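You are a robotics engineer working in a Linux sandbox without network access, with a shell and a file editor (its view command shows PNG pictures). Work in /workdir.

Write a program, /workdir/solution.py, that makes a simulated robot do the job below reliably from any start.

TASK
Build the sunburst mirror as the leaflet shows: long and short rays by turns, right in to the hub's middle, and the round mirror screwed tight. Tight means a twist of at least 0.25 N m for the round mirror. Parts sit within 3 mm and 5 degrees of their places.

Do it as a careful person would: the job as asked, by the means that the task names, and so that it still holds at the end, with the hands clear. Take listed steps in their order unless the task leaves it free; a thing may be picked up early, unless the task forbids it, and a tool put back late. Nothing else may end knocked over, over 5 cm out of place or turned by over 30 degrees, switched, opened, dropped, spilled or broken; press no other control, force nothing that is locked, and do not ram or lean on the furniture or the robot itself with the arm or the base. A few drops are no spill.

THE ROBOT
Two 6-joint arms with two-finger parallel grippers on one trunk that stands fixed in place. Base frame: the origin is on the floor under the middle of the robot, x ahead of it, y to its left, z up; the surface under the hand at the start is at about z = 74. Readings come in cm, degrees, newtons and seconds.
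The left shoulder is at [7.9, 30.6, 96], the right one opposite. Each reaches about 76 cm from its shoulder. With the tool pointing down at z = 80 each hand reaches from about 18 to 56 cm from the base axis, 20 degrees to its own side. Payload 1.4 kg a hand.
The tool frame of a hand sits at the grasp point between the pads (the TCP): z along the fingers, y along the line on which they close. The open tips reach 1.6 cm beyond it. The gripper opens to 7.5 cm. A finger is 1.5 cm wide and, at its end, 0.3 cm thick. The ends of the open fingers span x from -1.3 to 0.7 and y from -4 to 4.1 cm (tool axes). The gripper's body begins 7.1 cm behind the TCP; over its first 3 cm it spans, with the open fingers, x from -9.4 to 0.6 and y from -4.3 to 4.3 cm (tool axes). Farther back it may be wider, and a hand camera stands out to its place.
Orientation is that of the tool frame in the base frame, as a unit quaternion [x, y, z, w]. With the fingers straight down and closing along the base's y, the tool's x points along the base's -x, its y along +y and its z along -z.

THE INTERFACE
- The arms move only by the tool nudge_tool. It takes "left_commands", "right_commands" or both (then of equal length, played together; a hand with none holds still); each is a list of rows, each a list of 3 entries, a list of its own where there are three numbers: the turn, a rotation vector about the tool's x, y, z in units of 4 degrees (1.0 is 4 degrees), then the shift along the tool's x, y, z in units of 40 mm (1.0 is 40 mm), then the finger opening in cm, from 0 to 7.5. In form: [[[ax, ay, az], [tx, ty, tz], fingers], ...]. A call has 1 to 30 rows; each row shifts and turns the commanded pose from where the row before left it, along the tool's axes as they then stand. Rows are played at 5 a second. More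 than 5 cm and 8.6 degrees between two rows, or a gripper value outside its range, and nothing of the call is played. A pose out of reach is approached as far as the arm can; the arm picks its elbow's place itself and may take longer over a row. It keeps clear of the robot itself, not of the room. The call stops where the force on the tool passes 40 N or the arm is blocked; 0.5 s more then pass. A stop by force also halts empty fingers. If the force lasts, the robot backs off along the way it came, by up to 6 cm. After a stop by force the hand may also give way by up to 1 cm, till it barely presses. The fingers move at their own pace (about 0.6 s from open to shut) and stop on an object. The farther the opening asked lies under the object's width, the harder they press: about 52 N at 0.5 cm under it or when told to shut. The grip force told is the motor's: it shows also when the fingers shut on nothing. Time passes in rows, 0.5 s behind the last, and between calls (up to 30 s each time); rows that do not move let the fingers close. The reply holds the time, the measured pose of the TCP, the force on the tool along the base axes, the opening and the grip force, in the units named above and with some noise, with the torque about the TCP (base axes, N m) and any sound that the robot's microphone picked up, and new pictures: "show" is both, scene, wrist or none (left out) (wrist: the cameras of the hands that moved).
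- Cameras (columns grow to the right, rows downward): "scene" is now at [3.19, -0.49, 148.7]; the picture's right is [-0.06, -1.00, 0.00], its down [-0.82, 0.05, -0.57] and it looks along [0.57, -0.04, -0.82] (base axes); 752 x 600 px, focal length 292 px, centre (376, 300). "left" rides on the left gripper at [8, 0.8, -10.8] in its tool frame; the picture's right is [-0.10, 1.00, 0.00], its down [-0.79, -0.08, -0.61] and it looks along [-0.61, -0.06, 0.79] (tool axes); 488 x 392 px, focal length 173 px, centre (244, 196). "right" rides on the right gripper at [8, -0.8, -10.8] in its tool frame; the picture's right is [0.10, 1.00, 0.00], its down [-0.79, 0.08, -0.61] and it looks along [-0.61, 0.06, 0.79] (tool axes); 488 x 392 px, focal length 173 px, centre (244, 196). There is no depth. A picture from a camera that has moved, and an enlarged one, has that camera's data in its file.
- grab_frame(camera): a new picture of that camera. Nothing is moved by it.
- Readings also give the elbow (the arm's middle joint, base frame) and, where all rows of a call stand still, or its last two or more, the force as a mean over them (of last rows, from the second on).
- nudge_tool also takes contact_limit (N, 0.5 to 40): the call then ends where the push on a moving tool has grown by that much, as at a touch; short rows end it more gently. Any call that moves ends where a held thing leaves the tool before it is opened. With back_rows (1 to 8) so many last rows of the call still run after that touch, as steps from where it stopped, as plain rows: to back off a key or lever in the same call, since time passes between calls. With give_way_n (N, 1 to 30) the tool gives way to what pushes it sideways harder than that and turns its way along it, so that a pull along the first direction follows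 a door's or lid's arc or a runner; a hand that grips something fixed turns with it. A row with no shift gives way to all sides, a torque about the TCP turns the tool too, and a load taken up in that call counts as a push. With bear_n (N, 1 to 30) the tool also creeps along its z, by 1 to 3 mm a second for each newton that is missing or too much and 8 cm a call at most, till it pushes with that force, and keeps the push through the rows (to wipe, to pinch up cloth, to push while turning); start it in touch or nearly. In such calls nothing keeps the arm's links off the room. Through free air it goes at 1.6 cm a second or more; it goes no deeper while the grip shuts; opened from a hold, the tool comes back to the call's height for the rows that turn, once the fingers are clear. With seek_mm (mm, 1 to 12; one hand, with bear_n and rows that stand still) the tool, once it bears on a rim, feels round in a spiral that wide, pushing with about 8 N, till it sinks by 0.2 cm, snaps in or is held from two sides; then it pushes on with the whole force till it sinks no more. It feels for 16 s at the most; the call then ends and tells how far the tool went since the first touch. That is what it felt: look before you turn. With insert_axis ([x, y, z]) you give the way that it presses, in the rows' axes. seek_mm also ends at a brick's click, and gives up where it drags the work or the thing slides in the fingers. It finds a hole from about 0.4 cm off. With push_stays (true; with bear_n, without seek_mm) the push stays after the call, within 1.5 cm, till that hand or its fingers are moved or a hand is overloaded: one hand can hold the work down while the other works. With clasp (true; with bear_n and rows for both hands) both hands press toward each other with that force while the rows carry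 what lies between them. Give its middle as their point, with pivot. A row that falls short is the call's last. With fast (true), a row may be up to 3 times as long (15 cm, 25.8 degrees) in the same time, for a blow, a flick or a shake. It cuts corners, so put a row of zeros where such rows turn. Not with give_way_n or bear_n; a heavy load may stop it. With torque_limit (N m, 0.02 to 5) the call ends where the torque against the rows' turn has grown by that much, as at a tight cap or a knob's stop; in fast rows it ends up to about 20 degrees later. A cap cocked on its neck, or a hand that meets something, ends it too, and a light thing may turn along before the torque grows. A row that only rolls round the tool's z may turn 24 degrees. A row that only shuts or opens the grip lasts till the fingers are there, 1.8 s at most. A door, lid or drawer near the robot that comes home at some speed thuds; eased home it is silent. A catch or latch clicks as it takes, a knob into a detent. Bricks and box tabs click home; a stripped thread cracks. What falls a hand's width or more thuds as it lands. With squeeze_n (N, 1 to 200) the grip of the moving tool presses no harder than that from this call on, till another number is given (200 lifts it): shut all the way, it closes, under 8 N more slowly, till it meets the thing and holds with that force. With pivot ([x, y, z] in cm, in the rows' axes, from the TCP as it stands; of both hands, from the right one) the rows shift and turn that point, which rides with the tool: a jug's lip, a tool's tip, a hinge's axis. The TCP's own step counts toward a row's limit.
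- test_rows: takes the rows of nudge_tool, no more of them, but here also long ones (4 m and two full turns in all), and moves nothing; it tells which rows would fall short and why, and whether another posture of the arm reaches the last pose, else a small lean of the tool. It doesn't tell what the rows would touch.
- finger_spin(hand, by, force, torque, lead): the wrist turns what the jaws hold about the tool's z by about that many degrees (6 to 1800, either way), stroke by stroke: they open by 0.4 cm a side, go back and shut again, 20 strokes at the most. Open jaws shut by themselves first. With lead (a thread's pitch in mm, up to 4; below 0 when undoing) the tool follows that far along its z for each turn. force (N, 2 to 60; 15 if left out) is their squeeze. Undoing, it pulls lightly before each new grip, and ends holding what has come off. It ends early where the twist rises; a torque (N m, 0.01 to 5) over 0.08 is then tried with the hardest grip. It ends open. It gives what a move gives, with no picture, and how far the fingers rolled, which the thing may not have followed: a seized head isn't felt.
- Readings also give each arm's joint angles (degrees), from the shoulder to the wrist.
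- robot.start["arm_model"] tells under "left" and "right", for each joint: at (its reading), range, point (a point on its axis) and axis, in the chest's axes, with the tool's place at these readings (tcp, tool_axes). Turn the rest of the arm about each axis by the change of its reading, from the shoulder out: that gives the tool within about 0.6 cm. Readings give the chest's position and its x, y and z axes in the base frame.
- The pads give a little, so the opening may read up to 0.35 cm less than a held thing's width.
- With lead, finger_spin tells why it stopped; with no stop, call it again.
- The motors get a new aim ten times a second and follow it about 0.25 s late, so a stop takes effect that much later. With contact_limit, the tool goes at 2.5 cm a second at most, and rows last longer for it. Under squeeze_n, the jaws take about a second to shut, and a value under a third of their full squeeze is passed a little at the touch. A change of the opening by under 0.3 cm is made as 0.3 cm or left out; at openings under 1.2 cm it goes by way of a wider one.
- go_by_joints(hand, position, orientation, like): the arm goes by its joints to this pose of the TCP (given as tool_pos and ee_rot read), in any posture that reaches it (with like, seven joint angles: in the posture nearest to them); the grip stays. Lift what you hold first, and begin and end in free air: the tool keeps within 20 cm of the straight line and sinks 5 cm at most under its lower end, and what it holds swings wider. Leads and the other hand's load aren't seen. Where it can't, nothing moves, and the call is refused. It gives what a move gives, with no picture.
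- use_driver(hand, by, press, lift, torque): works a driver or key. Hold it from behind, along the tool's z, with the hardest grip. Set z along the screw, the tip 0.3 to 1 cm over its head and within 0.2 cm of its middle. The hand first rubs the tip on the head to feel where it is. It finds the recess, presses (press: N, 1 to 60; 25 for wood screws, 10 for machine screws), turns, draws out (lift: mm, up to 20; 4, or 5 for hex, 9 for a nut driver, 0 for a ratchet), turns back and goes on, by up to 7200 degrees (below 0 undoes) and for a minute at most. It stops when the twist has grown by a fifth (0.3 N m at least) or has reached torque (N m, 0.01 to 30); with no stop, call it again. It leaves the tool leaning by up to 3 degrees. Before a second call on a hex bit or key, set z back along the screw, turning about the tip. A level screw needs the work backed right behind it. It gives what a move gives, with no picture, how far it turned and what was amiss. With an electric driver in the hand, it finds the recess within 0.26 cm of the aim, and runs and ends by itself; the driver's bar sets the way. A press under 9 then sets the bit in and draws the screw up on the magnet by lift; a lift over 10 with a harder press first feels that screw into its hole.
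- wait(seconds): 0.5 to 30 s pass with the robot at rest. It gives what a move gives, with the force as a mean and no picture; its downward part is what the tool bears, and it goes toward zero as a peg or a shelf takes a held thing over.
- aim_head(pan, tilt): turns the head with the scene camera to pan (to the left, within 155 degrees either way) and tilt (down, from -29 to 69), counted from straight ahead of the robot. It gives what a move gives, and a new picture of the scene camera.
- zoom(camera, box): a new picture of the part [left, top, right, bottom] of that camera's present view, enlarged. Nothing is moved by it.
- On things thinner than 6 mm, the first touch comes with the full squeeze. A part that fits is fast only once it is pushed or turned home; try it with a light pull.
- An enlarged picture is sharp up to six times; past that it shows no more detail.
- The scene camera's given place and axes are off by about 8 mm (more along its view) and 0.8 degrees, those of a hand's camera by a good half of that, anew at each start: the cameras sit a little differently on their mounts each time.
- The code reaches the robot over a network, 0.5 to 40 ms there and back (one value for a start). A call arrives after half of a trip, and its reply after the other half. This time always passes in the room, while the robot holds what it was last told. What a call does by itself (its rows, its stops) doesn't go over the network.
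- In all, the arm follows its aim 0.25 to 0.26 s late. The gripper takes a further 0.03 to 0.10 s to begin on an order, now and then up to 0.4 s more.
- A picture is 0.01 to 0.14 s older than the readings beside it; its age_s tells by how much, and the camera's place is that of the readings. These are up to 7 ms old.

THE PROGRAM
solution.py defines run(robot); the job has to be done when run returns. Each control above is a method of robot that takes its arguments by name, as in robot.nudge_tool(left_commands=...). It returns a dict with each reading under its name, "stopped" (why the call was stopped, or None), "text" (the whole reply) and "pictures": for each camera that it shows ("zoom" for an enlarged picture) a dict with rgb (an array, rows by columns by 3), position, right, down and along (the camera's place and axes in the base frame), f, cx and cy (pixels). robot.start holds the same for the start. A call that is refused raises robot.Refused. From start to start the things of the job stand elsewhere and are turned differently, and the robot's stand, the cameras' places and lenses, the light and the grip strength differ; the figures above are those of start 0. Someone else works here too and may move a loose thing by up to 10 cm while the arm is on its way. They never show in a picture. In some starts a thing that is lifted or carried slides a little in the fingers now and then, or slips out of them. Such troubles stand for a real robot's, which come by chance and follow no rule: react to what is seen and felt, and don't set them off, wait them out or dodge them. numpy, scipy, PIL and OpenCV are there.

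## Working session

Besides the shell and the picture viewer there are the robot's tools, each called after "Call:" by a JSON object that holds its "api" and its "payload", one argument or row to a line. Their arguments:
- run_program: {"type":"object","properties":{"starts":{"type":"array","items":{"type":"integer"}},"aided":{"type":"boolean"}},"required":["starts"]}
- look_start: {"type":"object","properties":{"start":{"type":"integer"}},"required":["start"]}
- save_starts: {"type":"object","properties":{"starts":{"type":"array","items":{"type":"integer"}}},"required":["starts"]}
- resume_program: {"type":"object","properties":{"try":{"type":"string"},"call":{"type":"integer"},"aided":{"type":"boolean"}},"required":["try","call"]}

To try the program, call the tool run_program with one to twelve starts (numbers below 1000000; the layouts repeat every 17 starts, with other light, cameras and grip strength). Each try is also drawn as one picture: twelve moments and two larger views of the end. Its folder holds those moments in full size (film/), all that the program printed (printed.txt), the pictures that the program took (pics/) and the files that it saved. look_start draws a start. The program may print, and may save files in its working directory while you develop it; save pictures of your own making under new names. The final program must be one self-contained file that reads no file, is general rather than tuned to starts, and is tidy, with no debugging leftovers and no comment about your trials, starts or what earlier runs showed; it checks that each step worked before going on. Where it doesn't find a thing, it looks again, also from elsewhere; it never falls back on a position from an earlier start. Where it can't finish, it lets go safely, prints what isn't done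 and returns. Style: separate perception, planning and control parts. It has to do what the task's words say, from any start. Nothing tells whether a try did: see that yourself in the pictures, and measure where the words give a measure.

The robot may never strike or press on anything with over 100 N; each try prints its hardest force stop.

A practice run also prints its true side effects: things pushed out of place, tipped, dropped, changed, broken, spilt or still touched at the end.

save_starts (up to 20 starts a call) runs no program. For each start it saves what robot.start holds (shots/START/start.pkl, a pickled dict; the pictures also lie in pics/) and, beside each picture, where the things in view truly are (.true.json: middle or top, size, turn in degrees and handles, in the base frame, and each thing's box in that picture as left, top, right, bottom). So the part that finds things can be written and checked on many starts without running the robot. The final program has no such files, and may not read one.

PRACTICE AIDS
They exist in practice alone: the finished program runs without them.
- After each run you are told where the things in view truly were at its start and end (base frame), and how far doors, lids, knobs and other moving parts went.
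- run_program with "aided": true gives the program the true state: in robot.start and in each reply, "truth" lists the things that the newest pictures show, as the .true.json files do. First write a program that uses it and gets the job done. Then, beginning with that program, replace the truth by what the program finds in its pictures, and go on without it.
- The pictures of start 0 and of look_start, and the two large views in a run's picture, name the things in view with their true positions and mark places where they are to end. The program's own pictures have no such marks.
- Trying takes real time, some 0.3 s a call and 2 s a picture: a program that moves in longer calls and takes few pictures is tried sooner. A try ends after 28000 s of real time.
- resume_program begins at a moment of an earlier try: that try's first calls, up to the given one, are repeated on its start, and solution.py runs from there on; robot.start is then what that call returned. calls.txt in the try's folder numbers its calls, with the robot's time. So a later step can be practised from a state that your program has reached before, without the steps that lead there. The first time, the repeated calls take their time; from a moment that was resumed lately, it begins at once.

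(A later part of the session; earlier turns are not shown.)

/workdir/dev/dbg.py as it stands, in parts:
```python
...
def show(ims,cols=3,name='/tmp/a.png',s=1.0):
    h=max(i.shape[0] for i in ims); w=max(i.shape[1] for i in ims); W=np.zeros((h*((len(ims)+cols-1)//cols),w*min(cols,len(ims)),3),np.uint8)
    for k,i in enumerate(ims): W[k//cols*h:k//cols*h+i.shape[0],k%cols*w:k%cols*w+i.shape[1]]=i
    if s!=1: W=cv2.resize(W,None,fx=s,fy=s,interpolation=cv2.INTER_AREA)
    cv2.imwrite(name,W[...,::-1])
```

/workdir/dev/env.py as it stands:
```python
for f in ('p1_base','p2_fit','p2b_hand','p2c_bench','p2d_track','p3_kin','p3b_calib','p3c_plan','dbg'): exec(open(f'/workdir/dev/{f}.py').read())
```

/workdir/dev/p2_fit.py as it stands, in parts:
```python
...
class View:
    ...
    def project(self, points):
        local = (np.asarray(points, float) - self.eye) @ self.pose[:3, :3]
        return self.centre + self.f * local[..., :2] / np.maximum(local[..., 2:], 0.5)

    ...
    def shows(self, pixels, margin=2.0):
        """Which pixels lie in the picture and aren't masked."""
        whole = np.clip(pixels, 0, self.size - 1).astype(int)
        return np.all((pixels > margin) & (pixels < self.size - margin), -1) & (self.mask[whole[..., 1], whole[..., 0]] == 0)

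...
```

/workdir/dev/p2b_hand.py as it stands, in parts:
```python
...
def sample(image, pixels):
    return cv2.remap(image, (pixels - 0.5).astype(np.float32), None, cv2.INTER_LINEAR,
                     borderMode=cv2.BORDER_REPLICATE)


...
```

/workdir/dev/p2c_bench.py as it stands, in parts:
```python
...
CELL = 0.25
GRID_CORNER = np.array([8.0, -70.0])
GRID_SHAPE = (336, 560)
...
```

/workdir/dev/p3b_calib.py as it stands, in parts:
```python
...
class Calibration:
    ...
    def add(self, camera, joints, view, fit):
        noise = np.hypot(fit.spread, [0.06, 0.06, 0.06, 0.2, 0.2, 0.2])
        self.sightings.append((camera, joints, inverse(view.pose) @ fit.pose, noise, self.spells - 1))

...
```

Call:
{"api": "run_program", "payload": {
  "starts": [34,35,36,37,38,39,40,41,42],
  "aided": true
}}

```text
start 34: the program ran to its end; ended at 11 s after 7 calls; force stops 0; side effects: none; picture: runs/030_start34/film.png
truly, at the start (base frame, cm): slotted hub middle [42.0, -12.9, 75.6], turned 119.0 degrees; long ray middle [28.3, 27.4, 76.0], turned 77.0 degrees; short ray middle [23.0, -28.4, 75.0], turned 88.0 degrees; long ray middle [32.6, 26.4, 76.0], turned 77.0 degrees; short ray middle [31.6, -31.4, 76.0], turned -90.0 degrees; long ray middle [36.8, 25.4, 76.0], turned 77.0 degrees; short ray middle [36.0, -31.4, 76.0], turned -90.0 degrees; long ray middle [41.0, 24.4, 76.0], turned 77.0 degrees; short ray middle [40.3, -31.4, 76.0], turned -90.0 degrees; long ray middle [45.3, 23.5, 76.0], turned 77.0 degrees; short ray middle [44.7, -31.4, 76.0], turned -90.0 degrees; long ray middle [49.5, 22.5, 76.0], turned 77.0 degrees; short ray middle [49.0, -31.4, 76.0], turned -90.0 degrees; long ray middle [53.7, 21.5, 76.0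], turned 77.0 degrees; short ray middle [53.4, -31.4, 76.0], turned -90.0 degrees; pearl rimmed plate middle [28.7, -45.8, 75.5], turned 2.0 degrees
truly, at the end (base frame, cm): slotted hub middle [42.0, -12.9, 75.6], turned 119.0 degrees; long ray middle [28.3, 27.4, 76.0], turned 77.0 degrees; short ray middle [23.0, -28.4, 75.0], turned 88.0 degrees; long ray middle [32.6, 26.4, 76.0], turned 77.0 degrees; short ray middle [31.6, -31.4, 76.0], turned -90.0 degrees; long ray middle [36.8, 25.4, 76.0], turned 77.0 degrees; short ray middle [36.0, -31.4, 76.0], turned -90.0 degrees; long ray middle [41.0, 24.4, 76.0], turned 77.0 degrees; short ray middle [40.3, -31.4, 76.0], turned -90.0 degrees; long ray middle [45.3, 23.5, 76.0], turned 77.0 degrees; short ray middle [44.7, -31.4, 76.0], turned -90.0 degrees; long ray middle [49.5, 22.5, 76.0], turned 77.0 degrees; short ray middle [49.0, -31.4, 76.0], turned -90.0 degrees; short ray middle [53.4, -31.4, 76.0], turned -90.0 degrees; pearl rimmed plate middle [28.7, -45.8, 75.5], turned 2.0 degrees; round mirror middle [39.6, 36.1, 75.6], turned -109.0 degrees

start 35: the program ran to its end; ended at 13 s after 7 calls; force stops 0; side effects: none; picture: runs/030_start35/film.png
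truly, at the start (base frame, cm): slotted hub middle [39.7, 8.7, 75.6], turned 61.0 degrees; long ray middle [26.8, 33.7, 76.0], turned 86.0 degrees; short ray middle [26.4, -21.3, 76.0], turned -92.0 degrees; long ray middle [31.2, 33.4, 76.0], turned 86.0 degrees; short ray middle [31.1, -16.5, 75.8], turned 96.0 degrees; long ray middle [35.5, 33.0, 76.0], turned 86.0 degrees; short ray middle [35.1, -21.6, 76.0], turned -92.0 degrees; long ray middle [39.9, 32.7, 76.0], turned 86.0 degrees; short ray middle [39.5, -21.7, 76.0], turned -92.0 degrees; long ray middle [44.2, 32.4, 76.0], turned 86.0 degrees; short ray middle [43.8, -21.9, 76.0], turned -92.0 degrees; long ray middle [48.5, 32.1, 76.0], turned 86.0 degrees; short ray middle [48.2, -22.0, 76.0], turned -92.0 degrees; long ray middle [53.7, 35.1, 75.9], turned -90.0 degrees; short ray middle [52.5, -22.2, 76.0], turned -92.0 degrees; pearl rimmed plate middle [36.4, -36.0, 75.5], turned -92.0 degrees
truly, at the end (base frame, cm): slotted hub middle [39.7, 8.7, 75.6], turned 61.0 degrees; long ray middle [26.8, 33.7, 76.0], turned 86.0 degrees; short ray middle [26.4, -21.3, 76.0], turned -92.0 degrees; long ray middle [31.2, 33.4, 76.0], turned 86.0 degrees; short ray middle [31.1, -16.5, 75.8], turned 96.0 degrees; long ray middle [35.5, 33.0, 76.0], turned 86.0 degrees; short ray middle [35.1, -21.6, 76.0], turned -92.0 degrees; long ray middle [39.9, 32.7, 76.0], turned 86.0 degrees; short ray middle [39.5, -21.7, 76.0], turned -92.0 degrees; long ray middle [44.2, 32.4, 76.0], turned 86.0 degrees; short ray middle [43.8, -21.9, 76.0], turned -92.0 degrees; long ray middle [48.5, 32.1, 76.0], turned 86.0 degrees; short ray middle [48.2, -22.0, 76.0], turned -92.0 degrees; long ray middle [53.7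, 35.1, 75.9], turned -90.0 degrees; short ray middle [52.5, -22.2, 76.0], turned -92.0 degrees; pearl rimmed plate middle [36.4, -36.0, 75.5], turned -92.0 degrees

start 36: the program ran to its end; ended at 13 s after 7 calls; force stops 0; side effects: none; picture: runs/030_start36/film.png
truly, at the start (base frame, cm): slotted hub middle [32.3, -6.3, 75.6], turned 31.0 degrees; long ray middle [21.3, 29.0, 75.8], turned -85.0 degrees; short ray middle [20.8, -26.7, 76.0], turned -92.0 degrees; long ray middle [25.9, 25.1, 76.0], turned 95.0 degrees; short ray middle [25.1, -26.9, 76.0], turned -92.0 degrees; long ray middle [30.2, 25.4, 76.0], turned 95.0 degrees; short ray middle [29.5, -27.0, 76.0], turned -92.0 degrees; long ray middle [34.6, 25.8, 76.0], turned 95.0 degrees; short ray middle [33.8, -27.2, 76.0], turned -92.0 degrees; long ray middle [38.9, 26.2, 76.0], turned 95.0 degrees; short ray middle [38.2, -27.3, 76.0], turned -92.0 degrees; long ray middle [43.2, 26.6, 76.0], turned 95.0 degrees; short ray middle [42.5, -27.5, 76.0], turned -92.0 degrees; long ray middle [54.0, 26.5, 74.9], turned 87.0 degrees; short ray middle [59.8, -28.7, 75.0], turned 48.0 degrees; pearl rimmed plate middle [33.9, -41.9, 75.5], turned -2.0 degrees
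truly, at the end (base frame, cm): slotted hub middle [32.3, -6.3, 75.6], turned 31.0 degrees; long ray middle [21.3, 29.0, 75.8], turned -85.0 degrees; short ray middle [20.8, -26.7, 76.0], turned -92.0 degrees; long ray middle [25.9, 25.1, 76.0], turned 95.0 degrees; short ray middle [25.1, -26.9, 76.0], turned -92.0 degrees; long ray middle [30.2, 25.4, 76.0], turned 95.0 degrees; short ray middle [29.5, -27.0, 76.0], turned -92.0 degrees; long ray middle [34.6, 25.8, 76.0], turned 95.0 degrees; short ray middle [33.8, -27.2, 76.0], turned -92.0 degrees; long ray middle [38.9, 26.2, 76.0], turned 95.0 degrees; short ray middle [38.2, -27.3, 76.0], turned -92.0 degrees; long ray middle [43.2, 26.6, 76.0], turned 95.0 degrees; short ray middle [42.5, -27.5, 76.0], turned -92.0 degrees; short ray middle [59.8, -28.7, 75.0], turned 48.0 degrees; pearl rimmed plate middle [33.9, -41.9, 75.5], turned -2.0 degrees; round mirror middle [31.0, 37.4, 75.6], turned -85.0 degrees

start 37: the program ran to its end; ended at 13 s after 7 calls; force stops 0; side effects: none; picture: runs/030_start37/film.png
truly, at the start (base frame, cm): slotted hub middle [43.9, 10.4, 75.6], turned -73.0 degrees; long ray middle [28.2, 37.5, 76.0], turned 92.0 degrees; short ray middle [30.3, 3.9, 75.0], turned -84.0 degrees; long ray middle [32.5, 37.7, 76.0], turned 92.0 degrees; short ray middle [31.7, -16.4, 76.0], turned -90.0 degrees; long ray middle [36.9, 37.8, 76.0], turned 92.0 degrees; short ray middle [36.0, -16.4, 76.0], turned -90.0 degrees; long ray middle [41.2, 38.0, 76.0], turned 92.0 degrees; short ray middle [40.4, -16.4, 76.0], turned -90.0 degrees; long ray middle [45.6, 38.2, 76.0], turned 92.0 degrees; short ray middle [48.4, -6.3, 75.0], turned 110.0 degrees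; long ray middle [49.9, 38.3, 76.0], turned 92.0 degrees; short ray middle [49.1, -16.4, 76.0], turned -90.0 degrees; long ray middle [54.3, 38.5, 76.0], turned 92.0 degrees; short ray middle [53.4, -16.4, 76.0], turned -90.0 degrees; pearl rimmed plate middle [32.7, -31.7, 75.5], turned -161.0 degrees
truly, at the end (base frame, cm): slotted hub middle [43.9, 10.4, 75.6], turned -73.0 degrees; long ray middle [28.2, 37.5, 76.0], turned 92.0 degrees; short ray middle [30.3, 3.9, 75.0], turned -84.0 degrees; long ray middle [32.5, 37.7, 76.0], turned 92.0 degrees; short ray middle [31.7, -16.4, 76.0], turned -90.0 degrees; long ray middle [36.9, 37.8, 76.0], turned 92.0 degrees; short ray middle [36.0, -16.4, 76.0], turned -90.0 degrees; long ray middle [41.2, 38.0, 76.0], turned 92.0 degrees; short ray middle [40.4, -16.4, 76.0], turned -90.0 degrees; long ray middle [45.6, 38.2, 76.0], turned 92.0 degrees; short ray middle [48.4, -6.3, 75.0], turned 110.0 degrees; long ray middle [49.9, 38.3, 76.0], turned 92.0 degrees; short ray middle [49.1, -16.4, 76.0], turned -90.0 degrees; long ray middle [54.3, 38.5, 76.0], turned 92.0 degrees; short ray middle [53.4, -16.4, 76.0], turned -90.0 degrees; pearl rimmed plate middle [32.7, -31.7, 75.5], turned -161.0 degrees

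start 38: the program ran to its end; ended at 14 s after 7 calls; force stops 0; side effects: none; picture: runs/030_start38/film.png
truly, at the start (base frame, cm): slotted hub middle [41.5, 10.7, 75.6], turned 77.0 degrees; long ray middle [22.3, 35.4, 76.0], turned 90.0 degrees; short ray middle [20.4, -17.0, 76.0], turned -90.0 degrees; long ray middle [26.6, 35.4, 76.0], turned 90.0 degrees; short ray middle [24.8, -16.9, 76.0], turned -90.0 degrees; long ray middle [31.0, 35.4, 76.0], turned 90.0 degrees; short ray middle [29.1, -16.9, 76.0], turned -90.0 degrees; long ray middle [35.3, 35.4, 76.0], turned 90.0 degrees; short ray middle [33.5, -16.9, 76.0], turned -90.0 degrees; long ray middle [39.7, 35.4, 76.0], turned 90.0 degrees; short ray middle [37.8, -16.8, 76.0], turned -90.0 degrees; long ray middle [44.0, 35.4, 76.0], turned 90.0 degrees; short ray middle [47.6, -21.4, 76.0], turned -83.0 degrees; long ray middle [58.1, 40.6, 74.9], turned -116.0 degrees; short ray middle [58.1, -22.4, 75.0], turned 151.0 degrees; pearl rimmed plate middle [23.9, -31.6, 75.5], turned -94.0 degrees
truly, at the end (base frame, cm): slotted hub middle [41.5, 10.7, 75.6], turned 77.0 degrees; long ray middle [22.3, 35.4, 76.0], turned 90.0 degrees; short ray middle [20.4, -17.0, 76.0], turned -90.0 degrees; long ray middle [26.6, 35.4, 76.0], turned 90.0 degrees; short ray middle [24.8, -16.9, 76.0], turned -90.0 degrees; long ray middle [31.0, 35.4, 76.0], turned 90.0 degrees; short ray middle [29.1, -16.9, 76.0], turned -90.0 degrees; long ray middle [35.3, 35.4, 76.0], turned 90.0 degrees; short ray middle [33.5, -16.9, 76.0], turned -90.0 degrees; long ray middle [39.7, 35.4, 76.0], turned 90.0 degrees; short ray middle [37.8, -16.8, 76.0], turned -90.0 degrees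; long ray middle [44.0, 35.4, 76.0], turned 90.0 degrees; short ray middle [47.6, -21.4, 76.0], turned -83.0 degrees; long ray middle [58.1, 40.6, 74.9], turned -116.0 degrees; short ray middle [58.1, -22.4, 75.0], turned 151.0 degrees; pearl rimmed plate middle [23.9, -31.6, 75.5], turned -94.0 degrees

start 39: the program ran to its end; ended at 13 s after 7 calls; force stops 0; side effects: none; picture: runs/030_start39/film.png
truly, at the start (base frame, cm): slotted hub middle [46.2, -5.6, 75.6], turned 26.0 degrees; long ray middle [27.6, 29.0, 76.0], turned 87.0 degrees; short ray middle [27.3, -26.4, 76.0], turned -90.0 degrees; long ray middle [31.9, 28.8, 76.0], turned 87.0 degrees; short ray middle [26.8, -17.1, 75.0], turned -10.0 degrees; long ray middle [36.2, 28.6, 76.0], turned 87.0 degrees; short ray middle [36.0, -26.4, 76.0], turned -90.0 degrees; long ray middle [40.6, 28.4, 76.0], turned 87.0 degrees; short ray middle [40.3, -26.4, 76.0], turned -90.0 degrees; long ray middle [44.9, 28.2, 76.0], turned 87.0 degrees; short ray middle [44.7, -26.4, 76.0], turned -90.0 degrees; long ray middle [49.3, 27.9, 76.0], turned 87.0 degrees; short ray middle [51.3, -36.8, 75.8], turned 102.0 degrees; long ray middle [62.7, 26.3, 74.9], turned -30.0 degrees; short ray middle [53.4, -26.4, 76.0], turned -90.0 degrees; pearl rimmed plate middle [37.8, -40.8, 75.5], turned -90.0 degrees
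truly, at the end (base frame, cm): slotted hub middle [46.2, -5.6, 75.6], turned 26.0 degrees; long ray middle [27.6, 29.0, 76.0], turned 87.0 degrees; short ray middle [27.3, -26.4, 76.0], turned -90.0 degrees; long ray middle [31.9, 28.8, 76.0], turned 87.0 degrees; short ray middle [26.8, -17.1, 75.0], turned -10.0 degrees; long ray middle [36.2, 28.6, 76.0], turned 87.0 degrees; short ray middle [36.0, -26.4, 76.0], turned -90.0 degrees; long ray middle [40.6, 28.4, 76.0], turned 87.0 degrees; short ray middle [40.3, -26.4, 76.0], turned -90.0 degrees; long ray middle [44.9, 28.2, 76.0], turned 87.0 degrees; short ray middle [44.7, -26.4, 76.0], turned -90.0 degrees; long ray middle [49.3, 27.9, 76.0], turned 87.0 degrees; short ray middle [51.3, -36.8, 75.8], turned 102.0 degrees; short ray middle [53.4, -26.4, 76.0], turned -90.0 degrees; pearl rimmed plate middle [37.8, -40.8, 75.5], turned -90.0 degrees; round mirror middle [40.8, 40.2, 75.6], turned 5.0 degrees

start 40: the program ran to its end; ended at 13 s after 7 calls; force stops 0; side effects: none; picture: runs/030_start40/film.png
truly, at the start (base frame, cm): slotted hub middle [47.0, 5.2, 75.6], turned 40.0 degrees; long ray middle [27.3, 35.4, 76.0], turned 90.0 degrees; short ray middle [27.3, -16.4, 76.0], turned -90.0 degrees; long ray middle [31.6, 35.4, 76.0], turned 90.0 degrees; short ray middle [31.6, -16.4, 76.0], turned -90.0 degrees; long ray middle [36.0, 35.4, 76.0], turned 90.0 degrees; short ray middle [36.0, -16.4, 76.0], turned -90.0 degrees; long ray middle [40.3, 35.4, 76.0], turned 90.0 degrees; short ray middle [40.3, -16.4, 76.0], turned -90.0 degrees; long ray middle [44.7, 35.4, 76.0], turned 90.0 degrees; short ray middle [46.3, -28.3, 75.8], turned 58.0 degrees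; long ray middle [49.0, 35.4, 76.0], turned 90.0 degrees; short ray middle [49.0, -16.4, 76.0], turned -90.0 degrees; long ray middle [53.4, 35.4, 76.0], turned 90.0 degrees; short ray middle [71.0, -19.8, 75.0], turned -91.0 degrees; pearl rimmed plate middle [29.3, -31.0, 75.5], turned -180.0 degrees
truly, at the end (base frame, cm): slotted hub middle [47.0, 5.2, 75.6], turned 40.0 degrees; long ray middle [27.3, 35.4, 76.0], turned 90.0 degrees; short ray middle [27.3, -16.4, 76.0], turned -90.0 degrees; long ray middle [31.6, 35.4, 76.0], turned 90.0 degrees; short ray middle [31.6, -16.4, 76.0], turned -90.0 degrees; long ray middle [36.0, 35.4, 76.0], turned 90.0 degrees; short ray middle [36.0, -16.4, 76.0], turned -90.0 degrees; long ray middle [40.3, 35.4, 76.0], turned 90.0 degrees; short ray middle [40.3, -16.4, 76.0], turned -90.0 degrees; long ray middle [44.7, 35.4, 76.0], turned 90.0 degrees; short ray middle [46.3, -28.3, 75.8], turned 58.0 degrees; long ray middle [49.0, 35.4, 76.0], turned 90.0 degrees; short ray middle [49.0, -16.4, 76.0], turned -90.0 degrees; long ray middle [53.4, 35.4, 76.0], turned 90.0 degrees; short ray middle [71.0, -19.8, 75.0], turned -91.0 degrees; pearl rimmed plate middle [29.3, -31.0, 75.5], turned -180.0 degrees

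start 41: the program ran to its end; ended at 13 s after 7 calls; force stops 0; side effects: none; picture: runs/030_start41/film.png
truly, at the start (base frame, cm): slotted hub middle [46.7, -1.4, 75.6], turned -41.0 degrees; long ray middle [28.8, 21.1, 76.0], turned 107.0 degrees; short ray middle [24.8, -28.4, 75.7], turned 113.0 degrees; long ray middle [32.9, 22.3, 76.0], turned 107.0 degrees; short ray middle [31.7, -27.1, 76.0], turned -95.0 degrees; long ray middle [37.1, 23.6, 76.0], turned 107.0 degrees; short ray middle [36.0, -31.4, 76.0], turned -90.0 degrees; long ray middle [41.3, 24.8, 76.0], turned 107.0 degrees; short ray middle [40.4, -31.4, 76.0], turned -90.0 degrees; long ray middle [45.4, 26.1, 76.0], turned 107.0 degrees; short ray middle [44.7, -31.4, 76.0], turned -90.0 degrees; long ray middle [49.6, 27.4, 76.0], turned 107.0 degrees; short ray middle [49.1, -31.4, 76.0], turned -90.0 degrees; long ray middle [53.7, 28.6, 76.0], turned 107.0 degrees; short ray middle [67.7, -33.7, 75.0], turned 100.0 degrees; pearl rimmed plate middle [44.9, -46.7, 75.5], turned 143.0 degrees
truly, at the end (base frame, cm): slotted hub middle [46.7, -1.4, 75.6], turned -41.0 degrees; long ray middle [28.8, 21.1, 76.0], turned 107.0 degrees; short ray middle [24.8, -28.4, 75.7], turned 113.0 degrees; long ray middle [32.9, 22.3, 76.0], turned 107.0 degrees; short ray middle [31.7, -27.1, 76.0], turned -95.0 degrees; long ray middle [37.1, 23.6, 76.0], turned 107.0 degrees; short ray middle [36.0, -31.4, 76.0], turned -90.0 degrees; long ray middle [41.3, 24.8, 76.0], turned 107.0 degrees; short ray middle [40.4, -31.4, 76.0], turned -90.0 degrees; long ray middle [45.4, 26.1, 76.0], turned 107.0 degrees; short ray middle [44.7, -31.4, 76.0], turned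 -90.0 degrees; long ray middle [49.6, 27.4, 76.0], turned 107.0 degrees; short ray middle [49.1, -31.4, 76.0], turned -90.0 degrees; long ray middle [53.7, 28.6, 76.0], turned 107.0 degrees; short ray middle [67.7, -33.7, 75.0], turned 100.0 degrees; pearl rimmed plate middle [44.9, -46.7, 75.5], turned 143.0 degrees

start 42: the program ran to its end; ended at 11 s after 7 calls; force stops 0; side effects: none; picture: runs/030_start42/film.png
truly, at the start (base frame, cm): slotted hub middle [49.0, 0.9, 75.6], turned 168.0 degrees; long ray middle [30.0, 28.4, 75.8], turned 114.0 degrees; short ray middle [33.0, -28.9, 76.0], turned -87.0 degrees; long ray middle [36.6, 25.4, 76.0], turned 90.0 degrees; short ray middle [37.3, -15.9, 75.0], turned 20.0 degrees; long ray middle [41.0, 25.4, 76.0], turned 90.0 degrees; short ray middle [41.6, -28.4, 76.0], turned -87.0 degrees; long ray middle [45.3, 25.4, 76.0], turned 90.0 degrees; short ray middle [46.0, -28.2, 76.0], turned -87.0 degrees; long ray middle [49.7, 25.4, 76.0], turned 90.0 degrees; short ray middle [52.5, -15.8, 75.0], turned 102.0 degrees; long ray middle [54.0, 25.4, 76.0], turned 90.0 degrees; short ray middle [54.7, -27.7, 76.0], turned -87.0 degrees; long ray middle [58.4, 25.4, 76.0], turned 90.0 degrees; short ray middle [59.0, -27.4, 76.0], turned -87.0 degrees; pearl rimmed plate middle [50.0, -41.9, 75.5], turned -173.0 degrees
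truly, at the end (base frame, cm): slotted hub middle [49.0, 0.9, 75.6], turned 168.0 degrees; long ray middle [30.0, 28.4, 75.8], turned 114.0 degrees; short ray middle [33.0, -28.9, 76.0], turned -87.0 degrees; long ray middle [36.6, 25.4, 76.0], turned 90.0 degrees; short ray middle [37.3, -15.9, 75.0], turned 20.0 degrees; long ray middle [41.0, 25.4, 76.0], turned 90.0 degrees; short ray middle [41.6, -28.4, 76.0], turned -87.0 degrees; long ray middle [45.3, 25.4, 76.0], turned 90.0 degrees; short ray middle [46.0, -28.2, 76.0], turned -87.0 degrees; long ray middle [49.7, 25.4, 76.0], turned 90.0 degrees; short ray middle [52.5, -15.8, 75.0], turned 102.0 degrees; long ray middle [54.0, 25.4, 76.0], turned 90.0 degrees; short ray middle [54.7, -27.7, 76.0], turned -87.0 degrees; long ray middle [58.4, 25.4, 76.0], turned 90.0 degrees; short ray middle [59.0, -27.4, 76.0], turned -87.0 degrees; pearl rimmed plate middle [50.0, -41.9, 75.5], turned -173.0 degrees
```

```bash
cd /workdir/dev; cat > t27.py <<'E'
exec(open('/workdir/dev/env.py').read())
import sys
def grid_points(z):
    r,c=np.indices(GRID_SHAPE); return np.dstack([GRID_CORNER[0]+r*CELL,GRID_CORNER[1]+c*CELL,np.full(GRID_SHAPE,z)])
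ims=[]
for n in range(34,43):
    V=[rv_(f'030_start{n}',k) for k in range(4)]; P=grid_points(74.8); m=np.zeros((*GRID_SHAPE,3),np.uint8)
    for v in V:
        u=v.project(P); ok=v.shows(u); m[ok]=sample(v.smooth,u)[ok]
    ims.append(m[::-1,::-1])
print([v.f for v in V])
show(ims,3)
E
python t27.py
```

```text
[280.1, 930.7, 930.2, 929.7]
```

View /tmp/a.png

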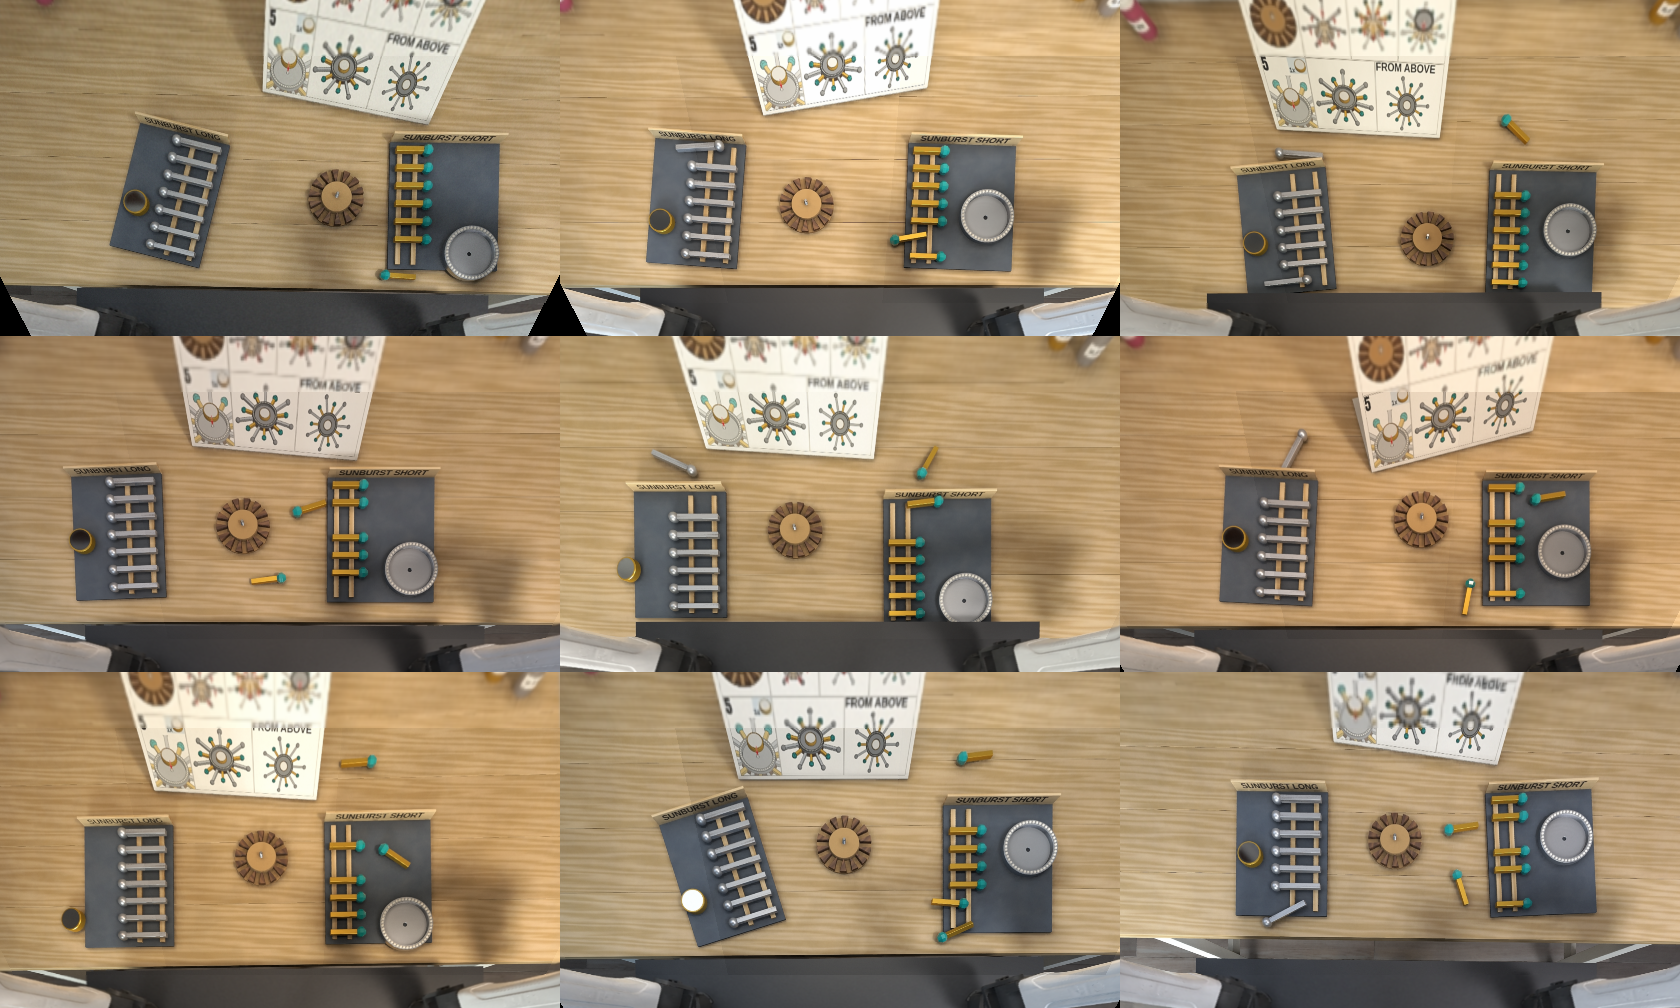

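```bash
cd /workdir/dev; cat > t28.py <<'E'
exec(open('/workdir/dev/env.py').read())
seen=set()
for f in sorted(glob.glob('/workdir/runs/0[123]*/v*.pkl')):
    for t in pickle.load(open(f,'rb'))['truth']:
        if 'ray' in t['name'] and 'board' not in t['name'] or 'hub' in t['name']: continue
        if (t['name'],tuple(t['size'])) not in seen: seen.add((t['name'],tuple(t['size']))); print(f[14:],{k:v for k,v in t.items() if k!='box'})
E
python t28.py | cut -c1-220 | head -20; grep -n "ray (" ../runs/019_start0/notes.txt | cut -c1-60
```

```text
011_start0/v000.pkl {'name': 'pearl rimmed plate', 'centre': [28.7, -45.8, 75.5], 'size': [13.2, 13.2, 1.4], 'yaw': 2.0, 'tilt': 0, 'foot_top_z': [74.8, 76.2]}
019_start0/v000.pkl {'name': 'round mirror', 'centre': [39.6, 36.1, 75.6], 'size': [5.8, 5.8, 1.7], 'yaw': -109.0, 'tilt': 0, 'foot_top_z': [74.8, 76.5]}
019_start0/v000.pkl {'name': 'long ray board', 'centre': [42.4, 28.3, 75.8], 'size': [23.0, 32.0, 3.6], 'yaw': -103.0, 'tilt': 0, 'foot_top_z': [74.0, 77.6]}
019_start0/v000.pkl {'name': 'short ray board', 'centre': [40.8, -39.5, 75.8], 'size': [27.0, 32.0, 3.6], 'yaw': -90.0, 'tilt': 0, 'foot_top_z': [74.0, 77.6]}
019_start0/v001.pkl {'name': 'leaflet', 'centre': [74.1, -16.6, 87.3], 'size': [42.0, 19.3, 26.5], 'yaw': -101.0, 'tilt': 0, 'foot_top_z': [74.0, 100.5]}
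2:[68 127s v0] ray ('left', False, 0.0) 0.00 3.60 [-0.07 -0.
17:[94 157s v7] ray ('left', False, 8.0) 0.00 3.60 [ 0.19 -0
32:[119 190s v14] ray ('left', True, 0.0) 0.00 3.60 [ 0.24 -
45:[141 220s v20] ray ('left', True, 0.0) 0.00 3.60 [ 0.3  -
58:[162 248s v26] ray ('left', False, 26.0) 0.00 3.60 [ 0.5 
73:[191 282s v33] ray ('left', False, 26.0) 0.00 3.60 [ 0.42
92:[224 324s v42] ray ('left', False, 31.0) 0.00 3.60 [ 0.41
120:[276 387s v55] ray ('right', False, 0.0) 0.00 3.60 [ 0.0
133:[296 411s v61] ray ('right', False, 0.0) 0.00 3.60 [ 0.1
150:[335 460s v69] ray ('right', False, 8.0) 0.00 3.60 [ 0.3
167:[365 494s v77] ray ('right', False, 8.0) 0.00 3.60 [ 0.3
182:[394 528s v84] ray ('right', False, 0.0) 7.00 3.60 [-0.2
197:[430 576s v91] ray ('right', True, 0.0) 0.00 3.60 [ 0.3 
212:[460 614s v98] ray ('right', True, 0.0) 0.00 3.60 [ 0.4 
```

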